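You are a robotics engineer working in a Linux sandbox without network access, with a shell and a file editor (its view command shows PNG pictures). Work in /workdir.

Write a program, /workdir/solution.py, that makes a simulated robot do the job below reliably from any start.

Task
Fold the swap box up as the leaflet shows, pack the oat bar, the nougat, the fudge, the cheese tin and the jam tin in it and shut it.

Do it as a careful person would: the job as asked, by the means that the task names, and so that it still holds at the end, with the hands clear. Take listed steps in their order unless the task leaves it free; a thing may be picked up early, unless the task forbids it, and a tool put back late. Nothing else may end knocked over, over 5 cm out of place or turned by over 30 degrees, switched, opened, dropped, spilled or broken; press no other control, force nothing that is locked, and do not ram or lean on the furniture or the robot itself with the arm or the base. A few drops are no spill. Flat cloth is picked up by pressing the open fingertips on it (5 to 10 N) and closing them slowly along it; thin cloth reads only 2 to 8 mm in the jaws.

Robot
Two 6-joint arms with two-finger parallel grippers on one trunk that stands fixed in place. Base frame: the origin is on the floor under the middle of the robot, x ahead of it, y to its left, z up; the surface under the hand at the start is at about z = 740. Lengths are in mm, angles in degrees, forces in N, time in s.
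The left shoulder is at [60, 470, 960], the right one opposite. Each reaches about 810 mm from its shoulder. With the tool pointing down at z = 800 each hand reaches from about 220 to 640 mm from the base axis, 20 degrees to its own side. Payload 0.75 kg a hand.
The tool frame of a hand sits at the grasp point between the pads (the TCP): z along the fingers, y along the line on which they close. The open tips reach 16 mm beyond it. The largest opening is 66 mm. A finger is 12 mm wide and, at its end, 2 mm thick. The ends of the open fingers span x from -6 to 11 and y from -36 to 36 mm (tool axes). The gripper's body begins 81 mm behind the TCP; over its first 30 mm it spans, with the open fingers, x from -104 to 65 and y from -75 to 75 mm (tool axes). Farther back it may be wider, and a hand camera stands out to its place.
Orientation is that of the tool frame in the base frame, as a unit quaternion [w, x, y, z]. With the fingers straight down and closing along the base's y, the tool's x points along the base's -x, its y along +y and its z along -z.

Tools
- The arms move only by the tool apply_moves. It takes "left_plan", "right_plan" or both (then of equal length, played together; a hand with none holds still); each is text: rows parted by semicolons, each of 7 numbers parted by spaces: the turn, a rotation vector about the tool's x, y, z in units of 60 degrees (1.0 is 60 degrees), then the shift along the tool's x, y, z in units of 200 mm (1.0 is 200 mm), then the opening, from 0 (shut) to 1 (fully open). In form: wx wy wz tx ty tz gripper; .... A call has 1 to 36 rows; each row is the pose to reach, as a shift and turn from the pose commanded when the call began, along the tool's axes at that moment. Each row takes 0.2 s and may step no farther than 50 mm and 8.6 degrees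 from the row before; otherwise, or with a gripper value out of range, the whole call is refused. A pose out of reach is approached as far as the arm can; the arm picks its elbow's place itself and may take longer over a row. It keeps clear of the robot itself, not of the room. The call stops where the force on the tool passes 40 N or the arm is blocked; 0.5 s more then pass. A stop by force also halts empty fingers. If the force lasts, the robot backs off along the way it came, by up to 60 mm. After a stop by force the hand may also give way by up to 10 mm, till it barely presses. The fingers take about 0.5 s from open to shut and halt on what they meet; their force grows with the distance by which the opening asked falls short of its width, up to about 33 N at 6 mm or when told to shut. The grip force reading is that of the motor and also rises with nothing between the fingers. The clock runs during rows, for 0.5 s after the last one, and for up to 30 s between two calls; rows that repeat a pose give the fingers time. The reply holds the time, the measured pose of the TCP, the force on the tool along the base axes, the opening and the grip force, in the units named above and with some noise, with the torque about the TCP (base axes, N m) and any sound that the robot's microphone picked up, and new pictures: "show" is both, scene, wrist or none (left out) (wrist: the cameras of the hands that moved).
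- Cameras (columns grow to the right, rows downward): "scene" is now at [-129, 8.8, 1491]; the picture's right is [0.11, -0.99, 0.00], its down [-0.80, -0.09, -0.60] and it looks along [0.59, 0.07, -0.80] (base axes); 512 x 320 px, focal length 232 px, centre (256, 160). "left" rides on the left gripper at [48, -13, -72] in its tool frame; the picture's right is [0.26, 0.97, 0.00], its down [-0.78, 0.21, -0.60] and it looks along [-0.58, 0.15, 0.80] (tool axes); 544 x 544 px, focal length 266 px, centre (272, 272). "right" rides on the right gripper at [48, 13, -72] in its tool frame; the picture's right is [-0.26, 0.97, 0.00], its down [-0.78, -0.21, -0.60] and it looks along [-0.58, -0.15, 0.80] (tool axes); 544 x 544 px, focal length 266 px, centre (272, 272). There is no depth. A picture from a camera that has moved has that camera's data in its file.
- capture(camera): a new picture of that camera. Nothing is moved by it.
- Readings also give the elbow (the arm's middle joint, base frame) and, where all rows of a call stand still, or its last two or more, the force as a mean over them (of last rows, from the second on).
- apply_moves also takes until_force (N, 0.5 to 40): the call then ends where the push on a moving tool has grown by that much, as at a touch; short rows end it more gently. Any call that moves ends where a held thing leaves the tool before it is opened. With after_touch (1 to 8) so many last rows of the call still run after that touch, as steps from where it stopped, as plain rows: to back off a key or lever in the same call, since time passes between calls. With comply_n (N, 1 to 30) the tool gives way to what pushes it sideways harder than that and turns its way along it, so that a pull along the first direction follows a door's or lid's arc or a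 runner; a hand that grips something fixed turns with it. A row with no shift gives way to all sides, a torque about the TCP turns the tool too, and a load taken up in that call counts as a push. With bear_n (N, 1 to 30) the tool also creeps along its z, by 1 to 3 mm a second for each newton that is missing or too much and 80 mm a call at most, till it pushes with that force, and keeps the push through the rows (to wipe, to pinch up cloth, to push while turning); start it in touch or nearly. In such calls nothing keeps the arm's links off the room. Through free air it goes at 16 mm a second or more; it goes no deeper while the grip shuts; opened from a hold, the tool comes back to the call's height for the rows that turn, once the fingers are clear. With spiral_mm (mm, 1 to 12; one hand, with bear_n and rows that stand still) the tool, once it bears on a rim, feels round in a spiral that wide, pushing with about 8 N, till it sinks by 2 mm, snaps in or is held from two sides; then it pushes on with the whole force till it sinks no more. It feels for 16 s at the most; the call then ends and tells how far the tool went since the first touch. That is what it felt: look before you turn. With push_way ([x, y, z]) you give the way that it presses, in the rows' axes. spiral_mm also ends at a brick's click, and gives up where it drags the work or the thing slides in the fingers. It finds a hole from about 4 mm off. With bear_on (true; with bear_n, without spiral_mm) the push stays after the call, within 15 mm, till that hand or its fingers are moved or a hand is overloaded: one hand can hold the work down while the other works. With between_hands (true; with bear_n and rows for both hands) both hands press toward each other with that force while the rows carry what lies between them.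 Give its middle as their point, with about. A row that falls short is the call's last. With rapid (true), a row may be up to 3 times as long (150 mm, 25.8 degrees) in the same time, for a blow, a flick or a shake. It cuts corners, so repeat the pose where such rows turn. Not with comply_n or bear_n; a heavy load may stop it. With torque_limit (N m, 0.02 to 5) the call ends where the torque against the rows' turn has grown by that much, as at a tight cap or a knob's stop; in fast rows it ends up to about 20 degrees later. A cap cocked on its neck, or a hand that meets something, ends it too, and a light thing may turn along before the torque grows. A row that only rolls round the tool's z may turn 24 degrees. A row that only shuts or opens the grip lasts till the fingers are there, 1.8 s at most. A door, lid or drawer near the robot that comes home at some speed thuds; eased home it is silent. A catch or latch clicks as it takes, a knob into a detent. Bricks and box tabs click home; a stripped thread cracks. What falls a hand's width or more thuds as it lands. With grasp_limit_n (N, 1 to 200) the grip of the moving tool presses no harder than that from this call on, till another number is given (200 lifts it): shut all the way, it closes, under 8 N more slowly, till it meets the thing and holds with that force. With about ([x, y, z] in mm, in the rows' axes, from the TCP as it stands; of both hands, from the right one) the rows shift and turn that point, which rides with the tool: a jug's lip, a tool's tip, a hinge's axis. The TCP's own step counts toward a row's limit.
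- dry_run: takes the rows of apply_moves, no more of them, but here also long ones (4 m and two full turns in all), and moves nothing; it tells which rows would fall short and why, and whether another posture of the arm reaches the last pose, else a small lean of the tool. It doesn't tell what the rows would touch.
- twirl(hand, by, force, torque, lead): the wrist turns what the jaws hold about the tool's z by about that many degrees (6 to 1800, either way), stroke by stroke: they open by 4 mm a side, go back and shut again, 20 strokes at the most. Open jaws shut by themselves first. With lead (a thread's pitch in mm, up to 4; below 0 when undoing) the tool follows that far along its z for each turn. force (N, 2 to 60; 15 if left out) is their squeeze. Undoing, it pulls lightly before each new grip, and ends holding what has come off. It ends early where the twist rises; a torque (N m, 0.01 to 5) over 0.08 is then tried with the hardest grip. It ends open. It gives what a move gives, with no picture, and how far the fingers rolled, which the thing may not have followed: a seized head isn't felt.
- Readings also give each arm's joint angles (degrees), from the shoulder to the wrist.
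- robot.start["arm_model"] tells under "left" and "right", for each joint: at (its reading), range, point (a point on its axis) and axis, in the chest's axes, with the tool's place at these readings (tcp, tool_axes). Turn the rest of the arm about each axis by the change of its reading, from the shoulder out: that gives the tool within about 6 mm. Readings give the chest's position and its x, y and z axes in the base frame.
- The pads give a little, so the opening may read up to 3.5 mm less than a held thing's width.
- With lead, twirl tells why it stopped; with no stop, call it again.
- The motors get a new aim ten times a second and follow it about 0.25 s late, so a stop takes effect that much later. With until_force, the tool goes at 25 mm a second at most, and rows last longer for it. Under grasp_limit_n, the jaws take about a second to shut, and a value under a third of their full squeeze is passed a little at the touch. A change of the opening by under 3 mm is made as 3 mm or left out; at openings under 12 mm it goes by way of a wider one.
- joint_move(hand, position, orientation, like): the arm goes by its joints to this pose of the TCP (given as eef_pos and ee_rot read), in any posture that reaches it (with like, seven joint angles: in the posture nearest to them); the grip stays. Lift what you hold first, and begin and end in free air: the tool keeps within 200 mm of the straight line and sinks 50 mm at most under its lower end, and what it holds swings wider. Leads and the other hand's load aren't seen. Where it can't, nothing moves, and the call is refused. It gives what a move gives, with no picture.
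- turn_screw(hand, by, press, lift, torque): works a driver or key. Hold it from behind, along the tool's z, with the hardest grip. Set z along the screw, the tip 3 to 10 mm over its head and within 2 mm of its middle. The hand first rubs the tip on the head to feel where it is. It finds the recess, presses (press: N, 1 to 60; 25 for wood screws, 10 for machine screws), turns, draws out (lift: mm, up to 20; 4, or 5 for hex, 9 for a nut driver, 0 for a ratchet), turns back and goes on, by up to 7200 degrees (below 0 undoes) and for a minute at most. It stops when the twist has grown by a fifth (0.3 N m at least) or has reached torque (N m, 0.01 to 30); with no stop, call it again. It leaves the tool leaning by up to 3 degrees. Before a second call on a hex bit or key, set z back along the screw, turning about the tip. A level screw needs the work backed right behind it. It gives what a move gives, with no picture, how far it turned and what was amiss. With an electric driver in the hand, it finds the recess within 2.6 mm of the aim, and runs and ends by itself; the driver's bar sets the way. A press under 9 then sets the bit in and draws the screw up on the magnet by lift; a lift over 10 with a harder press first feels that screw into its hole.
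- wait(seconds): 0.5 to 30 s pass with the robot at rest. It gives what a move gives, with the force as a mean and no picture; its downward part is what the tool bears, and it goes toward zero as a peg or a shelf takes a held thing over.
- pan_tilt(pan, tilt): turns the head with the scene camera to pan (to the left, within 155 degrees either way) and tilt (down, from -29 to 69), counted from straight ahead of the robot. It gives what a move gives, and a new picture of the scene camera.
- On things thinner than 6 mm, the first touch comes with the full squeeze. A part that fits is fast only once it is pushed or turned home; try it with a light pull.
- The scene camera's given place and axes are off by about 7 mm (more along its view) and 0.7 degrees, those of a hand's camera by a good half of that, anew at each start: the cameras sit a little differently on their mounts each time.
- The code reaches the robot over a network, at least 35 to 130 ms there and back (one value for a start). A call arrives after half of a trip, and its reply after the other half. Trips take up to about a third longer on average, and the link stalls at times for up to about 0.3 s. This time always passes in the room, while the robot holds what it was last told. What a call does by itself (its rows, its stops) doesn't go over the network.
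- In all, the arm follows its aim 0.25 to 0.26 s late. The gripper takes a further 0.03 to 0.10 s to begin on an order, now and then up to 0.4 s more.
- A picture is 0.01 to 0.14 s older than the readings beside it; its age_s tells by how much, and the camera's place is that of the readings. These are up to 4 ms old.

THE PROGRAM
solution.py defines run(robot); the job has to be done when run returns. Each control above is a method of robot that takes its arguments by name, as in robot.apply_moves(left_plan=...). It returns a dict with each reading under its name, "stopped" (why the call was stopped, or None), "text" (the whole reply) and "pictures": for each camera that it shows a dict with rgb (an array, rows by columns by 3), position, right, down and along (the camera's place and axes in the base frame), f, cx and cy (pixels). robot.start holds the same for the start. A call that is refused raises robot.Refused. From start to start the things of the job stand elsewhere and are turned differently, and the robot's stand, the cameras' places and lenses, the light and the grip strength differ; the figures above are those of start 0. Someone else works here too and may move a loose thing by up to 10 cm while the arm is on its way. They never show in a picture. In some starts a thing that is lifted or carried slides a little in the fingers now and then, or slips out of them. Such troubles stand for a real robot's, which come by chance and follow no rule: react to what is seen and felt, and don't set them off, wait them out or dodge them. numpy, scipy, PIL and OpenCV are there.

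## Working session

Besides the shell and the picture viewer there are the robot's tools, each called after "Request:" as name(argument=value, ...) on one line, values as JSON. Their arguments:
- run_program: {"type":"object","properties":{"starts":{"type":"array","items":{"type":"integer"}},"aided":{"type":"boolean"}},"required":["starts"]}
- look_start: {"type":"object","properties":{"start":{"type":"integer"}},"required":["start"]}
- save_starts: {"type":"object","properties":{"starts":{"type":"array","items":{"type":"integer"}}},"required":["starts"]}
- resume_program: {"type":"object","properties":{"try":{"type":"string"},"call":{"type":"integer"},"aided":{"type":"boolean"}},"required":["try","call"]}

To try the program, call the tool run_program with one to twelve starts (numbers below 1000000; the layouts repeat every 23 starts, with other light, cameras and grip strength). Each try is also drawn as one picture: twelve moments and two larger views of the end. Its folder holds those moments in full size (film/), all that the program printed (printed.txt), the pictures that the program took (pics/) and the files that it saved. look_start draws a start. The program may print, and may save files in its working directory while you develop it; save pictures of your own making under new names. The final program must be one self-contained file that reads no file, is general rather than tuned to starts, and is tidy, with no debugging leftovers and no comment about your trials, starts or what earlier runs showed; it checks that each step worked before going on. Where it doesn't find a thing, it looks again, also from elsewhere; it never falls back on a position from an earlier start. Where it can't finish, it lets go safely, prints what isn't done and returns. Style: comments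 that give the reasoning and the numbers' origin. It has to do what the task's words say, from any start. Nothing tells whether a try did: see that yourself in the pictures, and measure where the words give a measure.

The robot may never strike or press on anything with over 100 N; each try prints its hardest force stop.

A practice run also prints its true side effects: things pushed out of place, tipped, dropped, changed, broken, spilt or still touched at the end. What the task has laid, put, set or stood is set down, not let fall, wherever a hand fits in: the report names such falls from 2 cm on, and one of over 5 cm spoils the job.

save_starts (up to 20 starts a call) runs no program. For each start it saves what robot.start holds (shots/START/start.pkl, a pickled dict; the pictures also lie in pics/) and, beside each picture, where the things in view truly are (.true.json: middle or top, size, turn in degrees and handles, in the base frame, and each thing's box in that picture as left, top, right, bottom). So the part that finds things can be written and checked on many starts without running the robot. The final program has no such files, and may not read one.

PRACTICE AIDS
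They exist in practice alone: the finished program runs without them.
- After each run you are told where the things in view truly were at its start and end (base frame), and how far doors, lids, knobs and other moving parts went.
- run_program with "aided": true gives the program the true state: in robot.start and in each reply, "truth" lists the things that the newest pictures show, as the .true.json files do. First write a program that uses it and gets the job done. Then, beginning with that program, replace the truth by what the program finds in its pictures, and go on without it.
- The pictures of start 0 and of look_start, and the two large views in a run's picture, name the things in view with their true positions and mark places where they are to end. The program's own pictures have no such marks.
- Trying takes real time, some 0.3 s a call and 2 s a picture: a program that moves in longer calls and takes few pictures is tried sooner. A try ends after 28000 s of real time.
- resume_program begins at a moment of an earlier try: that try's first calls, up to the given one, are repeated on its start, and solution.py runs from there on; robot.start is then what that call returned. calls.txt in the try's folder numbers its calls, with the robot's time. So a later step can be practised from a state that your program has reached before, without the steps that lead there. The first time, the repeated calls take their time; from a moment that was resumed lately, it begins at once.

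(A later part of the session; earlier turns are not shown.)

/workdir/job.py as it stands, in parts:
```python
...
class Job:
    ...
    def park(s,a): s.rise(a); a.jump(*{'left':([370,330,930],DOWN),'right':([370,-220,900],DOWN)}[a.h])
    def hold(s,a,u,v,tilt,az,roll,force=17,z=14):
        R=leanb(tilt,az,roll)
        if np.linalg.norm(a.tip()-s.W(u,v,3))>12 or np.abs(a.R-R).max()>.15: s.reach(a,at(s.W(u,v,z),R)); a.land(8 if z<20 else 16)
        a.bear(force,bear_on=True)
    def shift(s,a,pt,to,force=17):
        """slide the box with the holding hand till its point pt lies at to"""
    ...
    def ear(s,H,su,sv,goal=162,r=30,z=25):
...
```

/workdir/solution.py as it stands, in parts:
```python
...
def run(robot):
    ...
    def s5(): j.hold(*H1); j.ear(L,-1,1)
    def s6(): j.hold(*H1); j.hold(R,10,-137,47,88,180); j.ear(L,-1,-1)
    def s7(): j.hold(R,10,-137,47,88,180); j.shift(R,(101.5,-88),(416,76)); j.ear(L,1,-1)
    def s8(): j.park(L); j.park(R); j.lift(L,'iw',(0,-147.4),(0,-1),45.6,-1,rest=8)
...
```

```bash
cd /workdir && cat arm.py lib.py
```

```text
from lib import *
import copy,geo
Z=np.array([0,0,1.])
LAG_UP=np.array([-.13,.25,-.04,-.23,-.24,-.23]); LAG_DN=np.array([.12,1.68,.92,.23,.27,.25])
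KP=np.array([60,400,400,90,150,60.])
class Fail(Exception): pass
def lag(q,d,press=0):
    re=np.sin(np.radians(q[1]+OFF))*1.02; rw=np.sin(np.radians(q[1]+q[2]))
    up=LAG_UP.copy(); dn=LAG_DN.copy(); up[1]=.2+.1*re; dn[1]=.07+1.35*re+1.13*rw; dn[2]=.07+.9*rw
    dn[1:3]=up[1:3]+(dn-up)[1:3]*np.clip(1-press/22,0,1)
    return (up+dn)/2+(up-dn)/2*d
def near(h,p,R,q0):
    best=None
    for f in (False,True):
        q=ik(h,p,R,f)
        if q is None: raise Fail(f'unreachable {h} {p}')
        q[[3,5]]+=360*np.round((q0[[3,5]]-q[[3,5]])/360)
        if best is None or np.abs(q-q0).sum()<np.abs(best-q0).sum(): best=q
    return best
def at(tip,R,w=0,f=0): return np.array(tip,float)-R@np.array([0,f*w/2,16.]),R,w
def between(a,b,step,turn):
    rv=Rot.from_matrix(a[1].T@b[1]).as_rotvec()
    n=max(1,int(np.ceil(max(np.linalg.norm(b[0]-a[0])/step,np.degrees(np.linalg.norm(rv))/turn))))
    return [(a[0]+(b[0]-a[0])*k/n,a[1]@Rot.from_rotvec(rv*k/n).as_matrix(),a[2]+(b[2]-a[2])*k/n if n>1 and b[2]>0 else b[2]) for k in range(1,n+1)]
STAY=(None,None,None)
class Arm:
    def __init__(s,bot,h): s.b=bot; s.h=h; s.limit=200; s.reset(); s.way=np.zeros(6)
    def reset(s): s.want=s.cmd=(s.p,s.R,min(66,s.w)); s.load=np.zeros(3)
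    p=property(lambda s:np.array(s.b.last[s.h+'_eef_pos'],float))
    R=property(lambda s:q2R(s.b.last[s.h+'_ee_rot']))
    F=property(lambda s:np.array(s.b.last[s.h+'_force'],float))
    w=property(lambda s:s.b.last[s.h+'_grip_width'])
    def tip(s,f=0): return s.p+s.R@[0,f*s.w/2,16]
    @property
    def q(s):
        j=s.b.last[s.h+'_joint angles']; k=-SIDE[s.h]
        return near(s.h,s.p,s.R,np.array([k*j[0],j[1],j[3],k*j[4],j[5],k*j[6]]))
    def go(s,*poses,step=30,turn=7,load=None,limit=None,**kw):
        path=[s.want]
        for pose in poses or [STAY]:
            path+=between(path[-1],[o if n is None else n for o,n in zip(path[-1],pose)],step,turn)
        load=s.load if load is None else np.array(load,float)+np.zeros(3)
        ramp=3 if np.abs(load-s.load).max()>3 else 1
        path=path[1:]+[path[-1]]*(ramp+1-len(path))
        if s.gap(path)<min(0,s.gap([s.want])-2): raise Fail('hands')
        q0=near(s.h,*s.want[:2],s.q); cmds=[s.cmd]; lim=None; way=s.way
        for i,(p,R,w) in enumerate(path):
            q=near(s.h,p,R,q0); way=np.clip(way+(q-q0)/.15,-1,1); q0=q
            F=s.load+(load-s.load)*min(1,(i+1)/ramp)
            aim=lambda F:q-lag(q,way,-F[2])+np.degrees(fk(s.h,q,True)[:3].T@F/KP)
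            qc=aim(F); pc,Rc=fk(s.h,qc); dz=0
            if 'bear_n' in kw: dz=pc[2]-fk(s.h,aim(np.r_[F[:2],s.load[2]]))[0][2]
            if qc[1]>67 or qc[2]<13 or abs(qc[5])>170 or abs(qc[3])>170 or qc[4]>121: lim=qc
            cmds+=between(cmds[-1],(pc-Z*dz,Rc,w),48,8.4)
        if lim is not None: print('WARN LIMIT',s.b.n,s.h,lim)
        s.want=path[-1]; s.load=load; s.way=way
        if limit: kw['grasp_limit_n']=s.limit=limit
        for i in range(1,len(cmds),36):
            p0,R0,_=s.cmd; part=cmds[i:i+36]; s.cmd=part[-1]
            if 'bear_n' in kw: kw['push_way']=list(R0.T@-Z)
            kw[s.h+'_plan']=';'.join(' '.join('%.5f'%v for v in [*np.degrees(Rot.from_matrix(R0.T@R).as_rotvec())/60,*R0.T@(p-p0)/200,np.clip(w/66,0,1)]) for p,R,w in part)
            s.b.call('apply_moves',**kw)
        if 'bear_n' in kw: s.cmd=(s.cmd[0]+Z*dz,*s.cmd[1:]); s.sync()
        s.b.save()
    other=property(lambda s:s.b.R if s is s.b.L else s.b.L)
    def gap(s,path):
        o=s.other; O=geo.spheres(o.h,o.p,o.R,o.w/66)
        return min(geo.gap(geo.spheres(s.h,p,R,w/66),O) for p,R,w in path)
    def sync(s):
        d=Z*(s.p[2]-s.want[0][2]); s.want=(s.want[0]+d,*s.want[1:]); s.cmd=(s.cmd[0]+d,*s.cmd[1:])
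    def bear(s,n,*poses,side=0,settle=6,**kw):
        s.go(*poses,*[STAY]*settle,load=np.array(side)-Z*n,bear_n=n,**kw)
    def land(s,n=4):
        for i in range(5):
            z=s.p[2]; s.bear(n,settle=9 if i==0 else 4)
            if abs(s.p[2]-z)<.3: return
    def drive(s,*poses,tol=4,most=25,**kw):
        """go, then lean on what resists till the tool is there"""
        s.go(*poses,**kw)
        for i in range(3):
            e=s.want[0]-s.p
            if np.linalg.norm(e)<tol: break
            J=fk(s.h,s.q,True)[:3]; F=s.load+.7*np.linalg.solve(J/KP@J.T,e/1000)
            s.go(load=F*min(1,most/np.linalg.norm(F)))
    def by(s,d,**kw): s.go((s.want[0]+d,None,None),**kw)
    def jump(s,p,R,w=None):
        q1=ik(s.h,p,R); q0=near(s.h,*s.want[:2],s.q)
        if q1 is None: raise Fail('unreachable')
        n=int(np.abs(q1-q0).max()/15)+1; low=min(p[2],s.want[0][2]); way=[fk(s.h,q0+(q1-q0)*k/n) for k in range(1,n+1)]
        s.go(*[(np.r_[a[:2],max(a[2],low)],b,w) for a,b in way],step=45,turn=8,load=0)
        s.cmd=(s.cmd[0]+s.p-s.want[0],*s.cmd[1:])
class Bot:
    def __init__(s,robot):
        s.n=0; s.r=robot; s.last=robot.start; s.L=Arm(s,'left'); s.R=Arm(s,'right'); s.hist={}; s.mem={}
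        if robot.start['t']>0:
            rs=open('/workdir/resume.txt').read().split(); st=pickle.load(open(rs[0]+'/state.pkl','rb'))
            k=min(st,key=lambda k:abs(st[k]['t']-robot.start['t'])); s.n=k
            for a in (s.L,s.R): a.want,a.cmd,a.way,a.load=st[k][a.h]
            s.hist={i:v for i,v in st.items() if i<=k}; s.mem=copy.deepcopy(st[k]['mem'])
            if rs[1:]: s.mem['done']=float(rs[1])
    def call(s,name,**kw):
        s.last=getattr(s.r,name)(**kw); s.n+=1
        if extra(s.last): print('  !',s.n,extra(s.last)[:150])
        if s.last['stopped'] or 'out of reach' in s.last['text']:
            s.L.reset(); s.R.reset(); s.save(); raise Fail('stopped')
    def save(s):
        s.hist[s.n]=copy.deepcopy({'t':s.last['t'],'mem':s.mem,'read':{k:v for k,v in s.last.items() if k not in('pictures','text')},**{a.h:(a.want,a.cmd,a.way,a.load) for a in(s.L,s.R)}})
        pickle.dump(s.hist,open('state.pkl','wb'))
    def snap(s,*cams):
        for c in cams: r=s.r.capture(camera=c)
        if 'truth' in r: s.last['truth']=r['truth']
        return r
import numpy as np, cv2, pickle
from scipy.spatial.transform import Rotation as Rot
np.set_printoptions(precision=1,suppress=True,linewidth=200)
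def q2R(q): return Rot.from_quat([q[1],q[2],q[3],q[0]]).as_matrix()
def R2q(R):
    q=Rot.from_matrix(R).as_quat(); return [q[3],q[0],q[1],q[2]]
def unit(v): v=np.array(v,float); return v/np.linalg.norm(v)
def rot(ax,deg): return Rot.from_rotvec(unit(ax)*np.radians(deg)).as_matrix()
def frame(z,y):
    z=unit(z); y=np.array(y,float); y=unit(y-z*(y@z)); return np.c_[np.cross(y,z),y,z]
DOWN=frame([0,0,-1],[0,1,0])
class Bot:
    def __init__(s,robot):
        s.r=robot; s.last=robot.start
        s.cmd={h:[s.pos(h),s.R(h)] for h in('left','right')}
        s.grip={h:min(1,s.last[h+'_grip_width']/66) for h in('left','right')}
    def pos(s,h): return np.array(s.last[h+'_eef_pos'],float)
    def R(s,h): return q2R(s.last[h+'_ee_rot'])
    def F(s,h): return np.array(s.last[h+'_force'],float)
    def rows(s,h,path):
        p0,R0=s.cmd[h]; out=[]
        for p,R,g in path:
            w=np.degrees(Rot.from_matrix(R0.T@R).as_rotvec())/60; t=R0.T@(p-p0)/200
            out.append(' '.join('%.5f'%v for v in [*w,*t,g]))
        return ';'.join(out)
    def interp(s,h,wps,step=40,ang=8,n=None):
        p0,R0=s.cmd[h]; g0=s.grip[h]; path=[]
        for p,R,g in wps:
            p=p0 if p is None else np.array(p,float); R=R0 if R is None else R; g=g0 if g is None else g
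            rv=Rot.from_matrix(R0.T@R).as_rotvec()
            k=n or max(1,int(np.ceil(max(np.linalg.norm(p-p0)/step,np.degrees(np.linalg.norm(rv))/ang))))
            for i in range(1,k+1): path.append((p0+(p-p0)*i/k,R0@Rot.from_rotvec(rv*i/k).as_matrix(),g))
            p0,R0,g0=p,R,g
        return path
    def play(s,paths,show=None,**kw):
        n=max(len(p) for p in paths.values())
        paths={h:p+[p[-1]]*(n-len(p)) for h,p in paths.items()}
        for a in range(0,n,36):
            args={h+'_plan':s.rows(h,p[a:a+36]) for h,p in paths.items()}
            if show and a+36>=n: args['show']=show
            s.last=s.r.apply_moves(**args,**kw)
            for h,p in paths.items():
                e=p[a:a+36][-1]; s.cmd[h]=[e[0],e[1]]; s.grip[h]=e[2]
            if s.last['stopped']:
                print('STOPPED',s.last['stopped'])
                for h in paths: s.cmd[h]=[s.pos(h),s.R(h)]
                break
        return s.last
    def go(s,h,p=None,R=None,g=None,step=40,ang=8,**kw):
        return s.play({h:s.interp(h,[(p,R,g)],step,ang)},**kw)
    def rep(s,h,tag=''):
        print(tag,h,'t',s.last['t'],'pos',s.pos(h),'err',s.pos(h)-s.cmd[h][0],'rerr',np.degrees(Rot.from_matrix(s.R(h)@s.cmd[h][1].T).as_rotvec()),'F',s.F(h),'w',s.last[h+'_grip_width'],s.last[h+'_grip_force'],'J',s.last[h+'_joint angles'])
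def camR(h,look,up):
    """tool orientation so the hand camera looks along `look` with picture-up toward `up`"""
    sg=1 if h=='left' else -1
    C=np.c_[[0.26*sg,0.97,0],[-0.78,0.21*sg,-0.6],[-0.58,0.15*sg,0.8]]
    U,_,V=np.linalg.svd(C); C=U@V
    a=unit(look); d=-np.array(up,float); d=unit(d-a*(a@d))
    return np.c_[np.cross(d,a),d,a]@C.T
def campos(h): return np.array([48,-13 if h=='left' else 13,-72.])
SIDE={'left':1,'right':-1}
L1,L2,L3,OFF=305.94,300.,200.,11.31
def ik(h,p,R,flip=False):
    """joint angles (deg): yaw(left +), shoulder, elbow, roll, pitch, twist; None if out of reach"""
    w=np.array(p)-R[:,2]*L3-[60,470*SIDE[h],960]
    r=np.hypot(w[0],w[1]); az=np.arctan2(w[1],w[0]); d=np.hypot(r,w[2])
    if d>L1+L2-.5 or d<60: return None
    a=np.arccos((L1**2+d*d-L2**2)/(2*L1*d)); up=np.arctan2(w[2],r)+a
    j2=90-np.degrees(up)-OFF
    el=np.degrees(np.arctan2(w[2]-L1*np.sin(up),r-L1*np.cos(up))); j4=90-j2-el
    B=rot([0,0,1],np.degrees(az))@rot([0,1,0],-el)
    M=B.T@R@np.array([[0,0,-1],[0,1,0],[1,0,0]])@rot([1,0,0],0)
    M=B.T@np.c_[R[:,2],R[:,1],-R[:,0]]
    j5,j6,j7=Rot.from_matrix(M).as_euler('XYX',degrees=True)
    if flip: j5,j6,j7=(j5+360)%360-180,-j6,(j7+360)%360-180
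    return np.array([np.degrees(az),j2,j4,j5,j6,j7])
def margin(h,p,R):
    j=ik(h,p,R)
    if j is None: return -99
    return min(65-j[1],j[2]-14,120-j[4],170-abs(j[5]))

def extra(r):
    return ' | '.join(l for l in r['text'].split('\n') if not l.startswith(('t:','left_','right_','chest','head','left joints','right joints','stops so')))
SH={'left side':'Ls','right side':'Rs','left front ear':'Lfe','right front ear':'Rfe','left back ear':'Lbe','right back ear':'Rbe','front wall':'fw','wall top':'wt','inner wall':'iw','back wall':'bw','lid':'lid','lid flap':'flap','left lid wing':'Lw','right lid wing':'Rw'}
def tr(r):
    o=[]
    for t in r.get('truth') or []:
        n=t['name']
        if n=='swap box': o.insert(0,f"box{[int(v) for v in t['centre']]}y{t['yaw']:.0f}t{t['tilt']:.0f}")
        elif n[9:] in SH and 'now' in t and abs(t["now"])>.7: o.append(f"{SH[n[9:]]}={t[chr(110)+chr(111)+chr(119)]:.0f}")
    return ' '.join(o)
def tipto(tip,R,g=0,f=0):
    """TCP for a fingertip at tip: f=+-1 picks a finger of the open hand"""
    return np.array(tip,float)-R@np.array([0,f*33*g,16.])
def fk(h,q,jac=False):
    S=np.array([60,470*SIDE[h],960.]); B0=rot([0,0,1],q[0]); a=np.radians(q[1]+OFF)
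    E=S+B0@np.array([np.sin(a),0,np.cos(a)])*L1
    B=B0@rot([0,1,0],q[1]+q[2]-90); Wp=E+B[:,0]*L2
    B5=B@rot([1,0,0],q[3]); M=B5@rot([0,1,0],q[4])@rot([1,0,0],q[5])
    R=np.c_[-M[:,2],M[:,1],M[:,0]]; p=Wp+R[:,2]*L3
    if not jac: return p,R
    ax=[np.array([0,0,1.]),B0[:,1],B0[:,1],B[:,0],B5[:,1],R[:,2]]; pt=[S,S,E,Wp,Wp,Wp]
    return np.array([np.r_[np.cross(x,p-o)/1000,x] for x,o in zip(ax,pt)]).T
def boxpose(r):
    """origin and yaw matrix from the truth (dev only)"""
    T={t['name']:t for t in r['truth']}; t=T['swap box']
    c=np.array(t['centre'][:2]); yaw=t['yaw']
    P={'left side':(-101.5,0),'right side':(101.5,0),'front wall':(0,-91.5),'back wall':(0,91.5)}
    A=[(0,0)];Bq=[c]
    for k,v in P.items():
        if 'swap box '+k in T: A.append(v); Bq.append(T['swap box '+k]['pivot'][:2])
    if len(A)>2:
        A=np.array(A,float);Bq=np.array(Bq,float); a=A-A.mean(0); q=Bq-Bq.mean(0)
        y2=np.degrees(np.arctan2((a[:,0]*q[:,1]-a[:,1]*q[:,0]).sum(),(a*q).sum())); yaw=np.clip(y2,yaw-.5,yaw+.5)
        c=Bq.mean(0)-rot([0,0,1],yaw)[:2,:2]@A.mean(0)
    return np.r_[c,740.],rot([0,0,1],yaw)
def hinge(r,k):
    for t in r.get('truth') or []:
        if SH.get(t['name'][9:])==k: return t['now']
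    return np.nan
```

```bash
cd /workdir && cat fake.py geo.py model.py opt.py hist.py mont.py vis.py; ls start0/pics shots/0 shots/0/pics
```

```text
"""offline stand-in: follows commands exactly, warns on reach / joint limits / hand clearance"""
import sys,os,json,copy; sys.path.insert(0,'/workdir')
from geo import *
class Fake:
    class Refused(Exception): pass
    fake=True
    def __init__(s,start=0):
        s.start=pickle.load(open(f'/workdir/shots/{start}/start.pkl','rb'))
        s.start['truth']=json.load(open(f'/workdir/shots/{start}/pics/000_scene.true.json'))['things']
        s.st={h:[np.array(s.start[h+'_eef_pos']),q2R(s.start[h+'_ee_rot']),1.] for h in SIDE}; s.n=0; s.t=0; s.log=[]; s.q={h:ik(h,*s.st[h][:2]) for h in SIDE}
    def chk(s,w):
        from arm import near
        for h in SIDE:
            p,R,g=s.st[h]
            if ik(h,p,R) is None: w['reach '+h]=p; continue
            q=s.q[h]=near(h,p,R,s.q[h])
            if q[1]>68 or q[2]<11 or abs(q[3])>175 or q[4]>122 or q[4]<-100 or abs(q[5])>172: w['joint '+h]=q
            P,r=spheres(h,p,R,g); z=(P[10:,2]-r[10:]).min()-740
            if z<22: w['table '+h]=min(z,w.get('table '+h,99))
            d=np.hypot(np.maximum(P[:,0]-175,0),np.maximum(P[:,2]-833,0))-r
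            if d.min()<8: w['deck '+h]=min(d.min(),w.get('deck '+h,99))
        s.log.append((s.n,copy.deepcopy(s.st)))
        d=gap(*[spheres(h,*s.st[h]) for h in SIDE])
        if d<25: w['hands']=min(d,w.get('hands',99))
    def rep(s,w):
        s.n+=1
        if w: print('  WARN call',s.n,{k:np.round(v,0) for k,v in w.items()})
        r=dict(s.start); r.update(stopped=None,text='',t=s.t)
        for h in SIDE:
            p,R,g=s.st[h]; q=s.q[h]; k=-SIDE[h]
            r.update({h+'_eef_pos':p,h+'_ee_rot':R2q(R),h+'_grip_width':66*g,h+'_joint angles':[k*q[0],q[1],0,q[2],k*q[3],q[4],k*q[5]]})
        return r
    def apply_moves(s,left_plan=None,right_plan=None,**kw):
        pl={h:np.array([[float(v) for v in r.split()] for r in t.split(';')]) for h,t in(('left',left_plan),('right',right_plan)) if t}
        s0=copy.deepcopy(s.st); w={}
        for i in range(len(next(iter(pl.values())))):
            for h,rows in pl.items():
                p,R,g=s0[h]; r=rows[i]; s.st[h]=[p+R@r[3:6]*200,R@Rot.from_rotvec(np.radians(r[:3]*60)).as_matrix(),r[6]]
                if 'bear_n' in kw:
                    p,R,g=s.st[h]; p[2]+=743-min((p+R@[0,k*33*g,16])[2] for k in(-1,1))
            s.chk(w); s.t+=.2
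        s.t+=.5
        return s.rep(w)
    def joint_move(s,hand,position,orientation,like=None):
        k=-SIDE[hand]; s.st[hand][:2]=np.array(position),q2R(orientation); s.q[hand]=np.array([k*like[0],like[1],like[3],k*like[4],like[5],k*like[6]]); w={}; s.chk(w); s.t+=2
        return s.rep(w)
    def capture(s,camera): return dict(s.start)
    def wait(s,seconds): return s.rep({})
    def pan_tilt(s,**kw): return s.rep({})
if __name__=='__main__':
    import runpy,builtins
    os.makedirs('/tmp/fk',exist_ok=True); os.chdir('/tmp/fk')
    pr=print
    if 'v' not in sys.argv: builtins.print=lambda *a,**k: pr(*a,**k) if a and ('WARN' in str(a[0]) or 'FAIL' in str(a[0]) or '==' in str(a[0])) else None
    f=Fake(int(sys.argv[1]) if len(sys.argv)>1 else 0); runpy.run_path('/workdir/solution.py')['run'](f); pr('calls',f.n,'t',f.t); pickle.dump(f.log,open('/tmp/fk/log.pkl','wb'))
from lib import *
def spheres(h,p,R,g):
    w=33*g; S=[]
    for s in(-1,1):
        for z,r in((11,5),(-3,9),(-22,15),(-45,20),(-68,18)): S.append((0,s*(w+r*.45),z,r))
    S+=[(0,y,-93,16) for y in range(-60,61,20)]
    S+=[(0,0,-125,36),(0,0,-150,36),(-83,0,-122,29),(-52,0,-135,22),(52,-13*SIDE[h],-80,15),(30,-13*SIDE[h],-85,10),(0,0,-185,35),(0,0,-215,35)]
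    S=np.array(S,float); P=p+S[:,:3]@R.T; r=S[:,3]
    q=ik(h,p,R)
    if q is not None:
        a=np.radians(q[1]+OFF); E=np.array([60,470*SIDE[h],960.])+rot([0,0,1],q[0])@np.array([np.sin(a),0,np.cos(a)])*L1
        Wp=p-R[:,2]*200; P=np.r_[P,[Wp+(E-Wp)*k/6 for k in range(1,7)]]; r=np.r_[r,[28]*6]
    return P,r
def gap(a,b):
    (P,r),(Q,s)=a,b
    return (np.linalg.norm(P[:,None]-Q[None],axis=2)-r[:,None]-s[None]).min()
from lib import *
def _m(P): return [(-u,v) for u,v in P]
def _sym(P): return P+_m(P)[::-1]
EAR=[(103,88),(103,144),(139,144),(148,135),(148,88)]
WING=[(96,146),(120,152),(133,168),(137,190),(137,300),(130,311),(96,311)]
# name: parent, point on hinge, outward direction, outline (flat layout)
PANELS={'base':(None,None,None,_sym([(101.5,-91.5),(101.5,91.5)])),
 'Rs':('base',(101.5,0),(1,0),[(101.5,-88),(150.5,-88),(150.5,88),(101.5,88)]),
 'Ls':('base',(-101.5,0),(-1,0),_m([(101.5,-88),(150.5,-88),(150.5,88),(101.5,88)])),
 'Rbe':('Rs',(125,88),(0,1),EAR),'Lbe':('Ls',(-125,88),(0,1),_m(EAR)),
 'Rfe':('Rs',(125,-88),(0,-1),[(u,-v) for u,v in EAR]),'Lfe':('Ls',(-125,-88),(0,-1),[(-u,-v) for u,v in EAR]),
 'fw':('base',(0,-91.5),(0,-1),_sym([(101.5,-91.5),(101.5,-140.5)])),
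 'wt':('fw',(0,-140.5),(0,-1),_sym([(98,-140.5),(98,-147.4)])),
 'iw':('wt',(0,-147.4),(0,-1),_sym([(98,-147.4),(98,-193),(73,-193),(73,-196),(38,-196),(38,-193)])),
 'bw':('base',(0,91.5),(0,1),_sym([(101.5,91.5),(101.5,140.7)])),
 'lid':('bw',(0,140.7),(0,1),_sym([(96,140.7),(96,313)])),
 'flap':('lid',(0,313),(0,1),_sym([(93,313),(93,340),(83,355)])),
 'Rw':('lid',(96,230),(1,0),WING),'Lw':('lid',(-96,230),(-1,0),_m(WING))}
def frames(ang):
    T={}
    for k,(par,h,n,_) in PANELS.items():
        if par is None: T[k]=(np.eye(3),np.zeros(3)); continue
        R=rot([n[1],-n[0],0],ang.get(k,0)); h=np.r_[h,1.5]; R0,t0=T[par]
        T[k]=(R0@R,R0@(h-R@h)+t0)
    return T
def cloud(ang,st=8):
    out={}
    for k,(R,t) in frames(ang).items():
        P=np.array(PANELS[k][3],float); lo,hi=P.min(0),P.max(0)
        U,V=np.meshgrid(np.linspace(lo[0],hi[0],int((hi[0]-lo[0])/st)+2),np.linspace(lo[1],hi[1],int((hi[1]-lo[1])/st)+2))
        out[k]=np.c_[U.ravel(),V.ravel(),U.ravel()*0+1.5]@R.T+t
    return out
"""best holder pose against the other hand's path in the last fake run: opt.py hand a b 'urange' 'vrange' 'angles'"""
import sys; from job import *
from scipy.spatial import cKDTree as KD
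h=sys.argv[1]; o='left' if h=='right' else 'right'; a,b=int(sys.argv[2]),int(sys.argv[3]); ur,vr,angs=[eval(x) for x in sys.argv[4:7]]
st=pickle.load(open('/tmp/fk/state.pkl','rb')); log=pickle.load(open('/tmp/fk/log.pkl','rb'))
S=[];Os=[]
for n,x in log:
    if a<=n<b:
        k=max(k for k in st if k<=n+1); O,B=st[k]['mem']['pose']; P,r=geo.spheres(o,*x[o]); S.append(np.c_[(P-O)@B,r]); Os.append(tuple(O.round()))
S=np.unique(np.concatenate(S).round(-1*0)//4*4+2,axis=0); Os=np.array(list(set(Os))); print(Os,len(S))
C=KD(np.concatenate([c for g in angs for c in model.cloud(g).values()]))
C2=KD((lambda c:c[c[:,2]>8])(C.data))
def score(x):
    u,v,t,az,roll=x; R=leanb(t,az,roll); m=[]
    for O in Os:
        p=tipto(O+[u,v,3],R); q=ik(h,p,R)
        if q is None: return -99,
        m.append(min(62-q[1],q[2]-16,118-q[4],150-abs(q[5]),abs(q[4])-12)*4+10); P,r=geo.spheres(h,p,R,0); m.append(2*(np.hypot(np.maximum(P[:,0]-175,0),np.maximum(P[:,2]-833,0))-r).min())
    P,r=geo.spheres(h,p,R,0); P=P-O
    m.append(((P[10:,2]-r[10:]).min()-10)*1.5)
    return min(m),(np.linalg.norm(P[:,None]-S[None,:,:3],axis=2)-r[:,None]-S[None,:,3]).min(),(C.query(P[10:])[0]-r[10:]).min()*1.5,(C2.query(P[:10])[0]-r[:10]).min()*2.5
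rng=np.random.default_rng(0); lo=np.array([ur[0],vr[0],0,-180,-180]); hi=np.array([ur[1],vr[1],48,180,180])
X=sorted(rng.uniform(lo,hi,(1500,5)),key=lambda x:-min(score(x)))[:5]
for x in X:
    for i in range(150):
        y=np.clip(x+rng.normal(size=5)*[8,8,3,6,8],lo,hi)
        if min(score(y))>min(score(x)): x=y
    print(x.round(),np.array(score(x)))
import sys; from lib import *
def show(run,h,a,b):
    st=pickle.load(open(run+'/state.pkl','rb'))
    for k in range(a,b+1):
        if k not in st: continue
        r=st[k]['read']; O,B=boxpose(r); p=np.array(r[h+'_eef_pos']); R=q2R(r[h+'_ee_rot']); w=r[h+'_grip_width']
        print(k,'f+',B.T@(p+R@[0,w/2,16]-O),'f-',B.T@(p+R@[0,-w/2,16]-O),'F',np.round(B.T@r[h+'_force']).astype(int),'M',np.round(B.T@r[h+'_moment']*100).astype(int),'w',w,r[h+'_grip_force'],tr(r))
if __name__=='__main__':
    import glob
    show(glob.glob('runs/%03d_*'%int(sys.argv[1]))[0] if sys.argv[1].isdigit() else sys.argv[1],{'l':'left','r':'right'}[sys.argv[2]],int(sys.argv[3]),int(sys.argv[4]))
import sys,cv2,numpy as np
def mont(files,out,cols=3,scale=1.0,labels=None):
    ims=[cv2.imread(f) if isinstance(f,str) else f for f in files]
    ims=[cv2.resize(i,None,fx=scale,fy=scale,interpolation=cv2.INTER_CUBIC if scale>1 else cv2.INTER_AREA) for i in ims]
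    h=max(i.shape[0] for i in ims);w=max(i.shape[1] for i in ims)
    rows=(len(ims)+cols-1)//cols
    M=np.zeros((rows*h,cols*w,3),np.uint8)
    for k,i in enumerate(ims):
        r,c=divmod(k,cols);M[r*h:r*h+i.shape[0],c*w:c*w+i.shape[1]]=i
        l=labels[k] if labels else (files[k][-28:] if isinstance(files[k],str) else str(k))
        cv2.putText(M,l,(c*w+3,r*h+14),0,0.45,(0,255,255),1)
    cv2.imwrite(out,M)
if __name__=='__main__':
    mont(sys.argv[4:],sys.argv[1],int(sys.argv[2]),float(sys.argv[3]))
import json,cv2,numpy as np
from lib import *
from mont import mont
def load(f):
    d=json.load(open(f[:-4]+'.json')); d={k:np.array(v) for k,v in d.items()}; d['rgb']=cv2.imread(f)[:,:,::-1].copy(); return d
def proj(c,P):
    d=np.asarray(P,float)-c['position']; z=d@c['along']
    return np.stack([c['cx']+c['f']*(d@c['right'])/z,c['cy']+c['f']*(d@c['down'])/z],-1)
def ray(c,u,v): return c['along']+c['right']*(u-c['cx'])/c['f']+c['down']*(v-c['cy'])/c['f']
def onz(c,u,v,z):
    d=ray(c,u,v); return c['position']+d*(z-c['position'][2])/d[2]
def ortho(c,o,ex,ey,xr,yr,s):
    X,Y=np.meshgrid(np.arange(xr[0],xr[1],1/s),np.arange(yr[0],yr[1],1/s))
    P=np.array(o)+X[...,None]*np.array(ex)+Y[...,None]*np.array(ey)
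    uv=proj(c,P).astype(np.float32)
    return cv2.remap(c['rgb'][:,:,::-1],uv[...,0]-.5,uv[...,1]-.5,cv2.INTER_CUBIC)
def grid(im,xr,yr,s,st=20):
    im=im.copy()
    for x in range(int(np.ceil(xr[0]/st))*st,xr[1],st):
        X=int((x-xr[0])*s); cv2.line(im,(X,0),(X,8),(0,0,255)); cv2.putText(im,str(x),(X-10,20),0,.33,(0,0,255))
        for y in range(int(np.ceil(yr[0]/st))*st,yr[1],st): cv2.circle(im,(X,int((y-yr[0])*s)),1,(0,0,255),-1)
    for y in range(int(np.ceil(yr[0]/st))*st,yr[1],st):
        Y=int((y-yr[0])*s); cv2.putText(im,str(y),(0,Y+4),0,.33,(0,0,255))
    return im
shots/0:
pics
start.pkl

shots/0/pics:
000_left.json
000_left.png
000_left.true.json
000_right.json
000_right.png
000_right.true.json
000_scene.json
000_scene.png
000_scene.true.json

start0/pics:
000_left.json
000_left.png
000_right.json
000_right.png
000_scene.json
000_scene.png
```

View /workdir/start0/pics/000_scene.png

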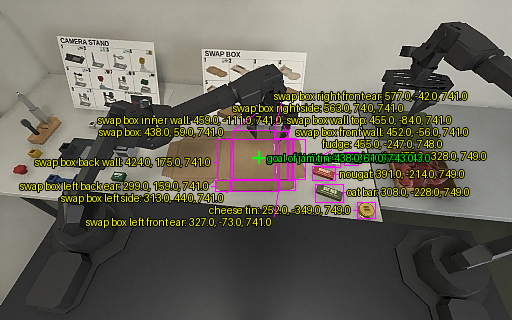

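```bash
cd /workdir && python3 - <<'E'
s=open('solution.py').read()
s=s.replace("def s6(): j.hold(*H1); j.hold(R,10,-137,47,88,180); j.ear(L,-1,-1)","def s6(): j.park(L); j.hold(R,58,-137,37,88,167); j.ear(L,-1,-1)")
s=s.replace("def s7(): j.hold(R,10,-137,47,88,180); j.shift(R,(101.5,-88),(416,76)); j.ear(L,1,-1)","def s7(): j.park(L); j.hold(R,-63,-137,30,96,114); j.shift(R,(101.5,-88),(440,76)); j.ear(L,1,-1)")
open('solution.py','w').write(s)
E
python3 fake.py 0
```

```text
== 1 @ 23
== 2 @ 59
== 3 @ 102
== 4 @ 117
== 5 @ 133
== 6 @ 149
== 7 @ 171
== 8 @ 197
== 9 @ 216
  WARN call 223 {'table left': np.float64(18.0)}
  WARN call 224 {'table left': np.float64(21.0)}
  WARN call 225 {'table left': np.float64(21.0)}
  WARN call 226 {'table left': np.float64(21.0)}
  WARN call 227 {'table left': np.float64(21.0)}
  WARN call 228 {'table left': np.float64(21.0), 'hands': np.float64(23.0)}
  WARN call 229 {'table left': np.float64(21.0), 'hands': np.float64(17.0)}
  WARN call 230 {'table left': np.float64(21.0), 'hands': np.float64(16.0)}
  WARN call 231 {'table left': np.float64(21.0), 'hands': np.float64(22.0)}
  WARN call 232 {'table left': np.float64(21.0)}
== 10 @ 232
  WARN call 233 {'table left': np.float64(16.0)}
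== 11 @ 256
calls 256 t 441.9999999999882
```

Request:
resume_program(try="046_start0", call=112, aided=true)

```text
start 0: the program ran to its end; ended at 507 s after 171 calls; force stops 0; side effects: swap box is still touched; picture: runs/047_start0/film.png
truly, at the start (base frame, mm): swap box middle [438.0, 59.0, 741.0], turned 7.0 degrees; oat bar middle [308.0, -228.0, 749.0], turned -107.0 degrees; swap box inside top [438.0, 61.0, 743.0], turned 7.0 degrees; nougat middle [391.0, -214.0, 749.0], turned -106.0 degrees; fudge middle [455.0, -247.0, 748.0], turned -93.0 degrees; cheese tin middle [252.0, -349.0, 749.0], turned -81.0 degrees; jam tin middle [475.0, -328.0, 749.0], turned -88.0 degrees; swap box left side middle [313.0, 44.0, 741.0], turned to 0.0 degrees (shut 90.0, open 0.0); swap box left front ear middle [327.0, -73.0, 741.0], turned to -0.0 degrees (shut 90.0, open 0.0); swap box front wall middle [452.0, -56.0, 741.0], turned to -0.0 degrees (shut 90.0, open 0.0); swap box wall top middle [455.0, -84.0, 741.0], turned to -0.0 degrees (shut 90.0, open 0.0); swap box left back ear middle [299.0, 159.0, 741.0], turned to 0.0 degrees (shut 90.0, open 0.0); swap box inner wall middle [459.0, -111.0, 741.0], turned to 0.0 degrees (shut 90.0, open 0.0); swap box back wall middle [424.0, 175.0, 741.0], turned to -0.0 degrees (shut 90.0, open 0.0); swap box right side middle [563.0, 74.0, 741.0], turned to 0.0 degrees (shut 90.0, open 0.0); swap box right front ear middle [577.0, -42.0, 741.0], turned to -0.0 degrees (shut 90.0, open 0.0)
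truly, at the end (base frame, mm): swap box middle [361.0, 75.0, 741.0], turned -1.0 degrees; oat bar middle [308.0, -228.0, 749.0], turned -107.0 degrees; swap box inside top [361.0, 77.0, 743.0], turned -1.0 degrees; nougat middle [391.0, -214.0, 749.0], turned -106.0 degrees; fudge middle [455.0, -247.0, 748.0], turned -93.0 degrees; cheese tin middle [252.0, -349.0, 749.0], turned -81.0 degrees; jam tin middle [475.0, -328.0, 749.0], turned -88.0 degrees; swap box inner wall middle [358.0, -23.0, 794.0], turned to 38.7 degrees (shut 90.0, open 0.0); swap box wall top middle [358.0, -46.0, 782.0], turned to 68.1 degrees (shut 90.0, open 0.0); swap box back wall middle [364.0, 192.0, 742.0], turned to 0.1 degrees (shut 90.0, open 0.0); swap box right side middle [462.0, 73.0, 766.0], turned to 90.1 degrees (shut 90.0, open 0.0); swap box right back ear middle [438.0, 168.0, 766.0], turned to 77.5 degrees (shut 90.0, open 0.0); swap box front wall middle [358.0, -32.0, 760.0], turned to 49.6 degrees (shut 90.0, open 0.0); swap box left side middle [260.0, 78.0, 766.0], turned to 90.1 degrees (shut 90.0, open 0.0); swap box lid middle [367.0, 302.0, 742.0], turned to -0.1 degrees (shut 90.0, open 0.0); swap box right lid wing middle [483.0, 303.0, 742.0], turned to 0.2 degrees (shut 90.0, open 0.0)
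truly, parts that move: swap box left side turns from 90 (shut) to 0 (open) degrees: 0 at the start, 0 to 161.5 on the way, 90.1 at the end; swap box left front ear turns from 90 (shut) to 0 (open) degrees: -0 at the start, -78.8 to 147.7 on the way, 87.3 at the end; swap box front wall turns from 90 (shut) to 0 (open) degrees: -0 at the start, -2.3 to 88.8 on the way, 49.6 at the end; swap box wall top turns from 90 (shut) to 0 (open) degrees: -0 at the start, -0 to 123.5 on the way, 68.1 at the end; swap box left back ear turns from 90 (shut) to 0 (open) degrees: 0 at the start, -78.8 to 139.8 on the way, 73.5 at the end; swap box inner wall turns from 90 (shut) to 0 (open) degrees: 0 at the start, -0.1 to 73.5 on the way, 38.7 at the end; swap box back wall turns from 90 (shut) to 0 (open) degrees: -0 at the start, -1.7 to 0.2 on the way, 0.1 at the end; swap box right side turns from 90 (shut) to 0 (open) degrees: 0 at the start, 0 to 161.5 on the way, 90.1 at the end
#116 earmid e[ 0  2 -2] F[13 -5 -7] w2 box 408,147,0 Rbe=38
#117 earmax e[-3  5  1] F[-17  12  11] w3 box 408,147,0 Rs=83 Rbe=149
#118 Rbe  box 408,147,0 Rs=88 Rbe=78
== 4 @ 118
#124 earmid e[-6 -4  2] F[-6  1 -1] w2 box 405,148,2 Ls=89 bw=-2 Lbe=44
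#125 earmax e[ 7 10  1] F[ 7 -2  0] w5 box 404,148,2 Ls=82 Lfe=-39 bw=0 Lbe=140
#126 Lbe  box 404,148,2 Ls=88 Lbe=74
== 5 @ 126
#140 earmid e[ 1 -2 -3] F[  6 -11  -3] w2 box 398,146,1 Ls=91 Lfe=42
#141 earmax e[ 5 -6  3] F[  7 -13  -5] w3 box 391,142,4 Ls=84 Lfe=148
#142 Lfe  box 389,140,5 Ls=87 Lfe=76
== 6 @ 142
#157 shifted e[0 1 0] F[ 3  0 20] w0 box 346,155,0 
#161 shifted e[0 0 0] F[-2 -4 21] w0 box 338,163,-1 
#165 earmid e[0 0 0] F[ 12 -13  -6] w2 box 340,162,-2 Rs=91 fw=-2 wt=3
#166 earmax e[-2 -6  3] F[-11   5   2] w4 box 344,160,-3 Rs=85 fw=0 wt=1
#167 Rfe  box 345,159,-3 Rs=87
== 7 @ 167
zA4.9 zB2.6
#191 roll h1.1 A[-16.1   5. ] B[49.1  4.2] > A-16 B42 > A[-16.2   5. ] B[42.1  3.2] > A-16 w58 > A[-9.7  5.4] e[ 4 -4  0] F[ 1 -3 23] w52 box 343,162,-4 wt=33 iw=16
  ! 192 stopped in row 6 (left hand): the held thing left the tool; the commanded pose is now the measured one
== 8 @ 193
#203 table-0.0 e[1 3 0] F[-1 -2  5] w0 box 345,165,-4 wt=12 iw=2
#204 up1 e[7 0 5] F[ -6 -12   4] w0 box 347,167,-3 fw=5 wt=50 iw=16
#205 up2 e[4 2 6] F[ -6 -15   2] w0 box 347,167,-3 Rs=83 Ls=82 Lfe=85 fw=68 wt=44 iw=11
#206 front  box 347,167,-3 Lfe=76 fw=30 wt=24 iw=4
#215 shifted e[ 2 -2  0] F[-5  6 24] w0 box 356,103,-2 fw=27
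#221 shifted e[ 2 -1  0] F[-4  6 22] w0 box 358,107,-2 
== 9 @ 221
#233 top1 e[ 3 -2  2] F[ -5 -11   3] w0 box 359,112,-2 fw=1 wt=85 iw=14
#237 top2 e[ 3 -3 -1] F[ -3 -12  10] w0 box 359,112,-2 Lfe=79 wt=124 iw=10
#238 front  box 359,112,-2 Lfe=76 wt=67 iw=4
== 10 @ 239
#255 shifted e[ 4 -5  0] F[-2  4 22] w0 box 356,68,-2 fw=13
#261 shifted e[ 4 -3  0] F[-1  3 20] w0 box 361,76,-2 
#264 under e[ 2 -1  1] F[-4 -4  4] w66 box 361,76,-2 
#265 up e[ 0 -1 -1] F[ -7 -14   6] w66 box 361,76,-2 Rs=81 Ls=80 Lfe=91 fw=81 wt=64
#269 down1 e[ 6 -3  0] F[ 1 -5  8] w36 box 361,76,-2 Rs=90 Ls=90 Lfe=89 wt=94 iw=11
#273 down2 e[-7  2 -8] F[ 3  9 -3] w24 box 361,76,-2 fw=89 wt=98 iw=59
#274 squeezed e[-6  5  4] F[-11 -16   7] w20 box 359,74,-2 iw=63
#275 rocked e[-4  5  4] F[-12 -18   8] w18 box 361,75,-1 wt=89 iw=74
#276 front  box 361,75,-1 Lfe=87 fw=50 wt=68 iw=39
== 11 @ 277
```

```bash
cd /workdir && python3 hist.py 47 r 264 277; ls runs/047_start0/pics | tail; cd runs/047_start0/pics; python3 /workdir/mont.py /tmp/m.png 3 0.8 $(ls *right.png | tail -4) ../film/$(ls ../film | tail -1)
```

```text
264 f+ [   1.4 -112.2   52.9] f- [   1.9 -158.4    5.9] F [-4 -4  4] M [17 13 20] w 65.9 0.1 box[361, 76, 741]y-2t0 iw=4 wt=67 fw=14 Rs=83 Lfe=76 Rbe=78 Lbe=74 Ls=82
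265 f+ [  0.1 -51.   81.6] f- [  0.7 -97.3  34.7] F [ -7 -14   6] M [-11  27  13] w 65.9 0.2 box[361, 76, 741]y-2t0 iw=4 wt=64 fw=81 Lfe=91 Rs=81 Rbe=78 Lbe=74 Ls=80
266 f+ [  6.4 -66.7  48.1] f- [  6.2 -99.4  34. ] F [ -6 -12  11] M [ 36 -10  -5] w 35.6 0.1 box[361, 76, 741]y-2t0 wt=94 iw=11 fw=81 Lfe=89 Rs=90 Rbe=78 Lbe=74 Ls=90
267 f+ [  6.4 -66.6  48. ] f- [  6.3 -99.3  34. ] F [-3 -7  9] M [24 -3 -5] w 35.6 0.5 box[361, 76, 741]y-2t0 wt=94 iw=11 fw=81 Lfe=89 Rs=90 Rbe=78 Lbe=74 Ls=90
268 f+ [  6.5 -66.3  48.1] f- [  6.2 -99.4  33.9] F [-1 -7  9] M [ 6 19  3] w 36.0 0.2 box[361, 76, 741]y-2t0 wt=94 iw=11 fw=81 Lfe=89 Rs=90 Rbe=78 Lbe=74 Ls=90
269 f+ [  6.4 -66.2  48.1] f- [  6.1 -99.3  33.9] F [ 1 -5  8] M [11  3 -7] w 36.0 0.3 box[361, 76, 741]y-2t0 wt=94 iw=11 fw=81 Lfe=89 Rs=90 Rbe=78 Lbe=74 Ls=90
270 f+ [  6.8 -66.9  44.5] f- [  6.7 -95.8  35.7] F [ -2 -10  23] M [-32  33   6] w 30.2 15.9 box[361, 76, 741]y-2t0 wt=86 iw=30 fw=83 Lfe=89 Rs=90 Rbe=78 Lbe=74 Ls=90
271 f+ [ -5.6 -66.8  22.1] f- [ -5.3 -92.4  14.8] F [5 5 6] M [-1  0  0] w 26.6 1.9 box[361, 76, 741]y-2t0 fw=89 iw=53 wt=98 Lfe=90 Rs=90 Rbe=78 Lbe=74 Ls=90
272 f+ [ -7.  -68.3  21.3] f- [ -6.6 -93.9  14.1] F [2 5 0] M [ 24 -26  -9] w 26.6 2.4 box[361, 76, 741]y-2t0 fw=89 iw=55 wt=98 Lfe=90 Rs=90 Rbe=78 Lbe=74 Ls=90
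273 f+ [ -7.4 -70.7  20.8] f- [ -6.9 -94.3  14.3] F [ 3  9 -3] M [ 8 -9  5] w 24.5 2.1 box[361, 76, 741]y-2t0 fw=89 iw=59 wt=98 Lfe=90 Rs=90 Rbe=78 Lbe=74 Ls=90
274 f+ [ -5.3 -71.8  20. ] f- [ -4.9 -91.6  19.8] F [-11 -16   7] M [82 15  5] w 19.8 32.9 box[359, 74, 741]y-2t0 iw=63 fw=89 wt=97 Lfe=90 Rs=90 Rbe=78 Lbe=74 Ls=90
275 f+ [ -5.2 -73.4  20.3] f- [ -5.  -91.8  20.1] F [-12 -18   8] M [ 72 -15  10] w 18.4 33.1 box[361, 75, 741]y-1t0 iw=74 fw=89 wt=89 Lfe=90 Rs=90 Rbe=78 Lbe=74 Ls=90
276 f+ [  1.5 -70.5  91. ] f- [   1.1 -100.7   90.6] F [ 0  1 -5] M [25 -6  1] w 30.2 0.0 box[361, 75, 741]y-1t0 iw=39 wt=68 fw=50 Rs=90 Rbe=78 Lfe=87 Lbe=74 Ls=90
277 f+ [  0.7 -71.9 111.3] f- [   0.2 -102.1  110.9] F [ 1  1 -4] M [25 -2  4] w 30.2 0.1 box[361, 75, 741]y-1t0 iw=39 wt=68 Rs=90 Rbe=78 fw=50 Lbe=74 Ls=90 Lfe=87
284_right.json
284_right.png
315_right.json
315_right.png
320_right.json
320_right.png
326_right.json
326_right.png
329_right.json
329_right.png
```

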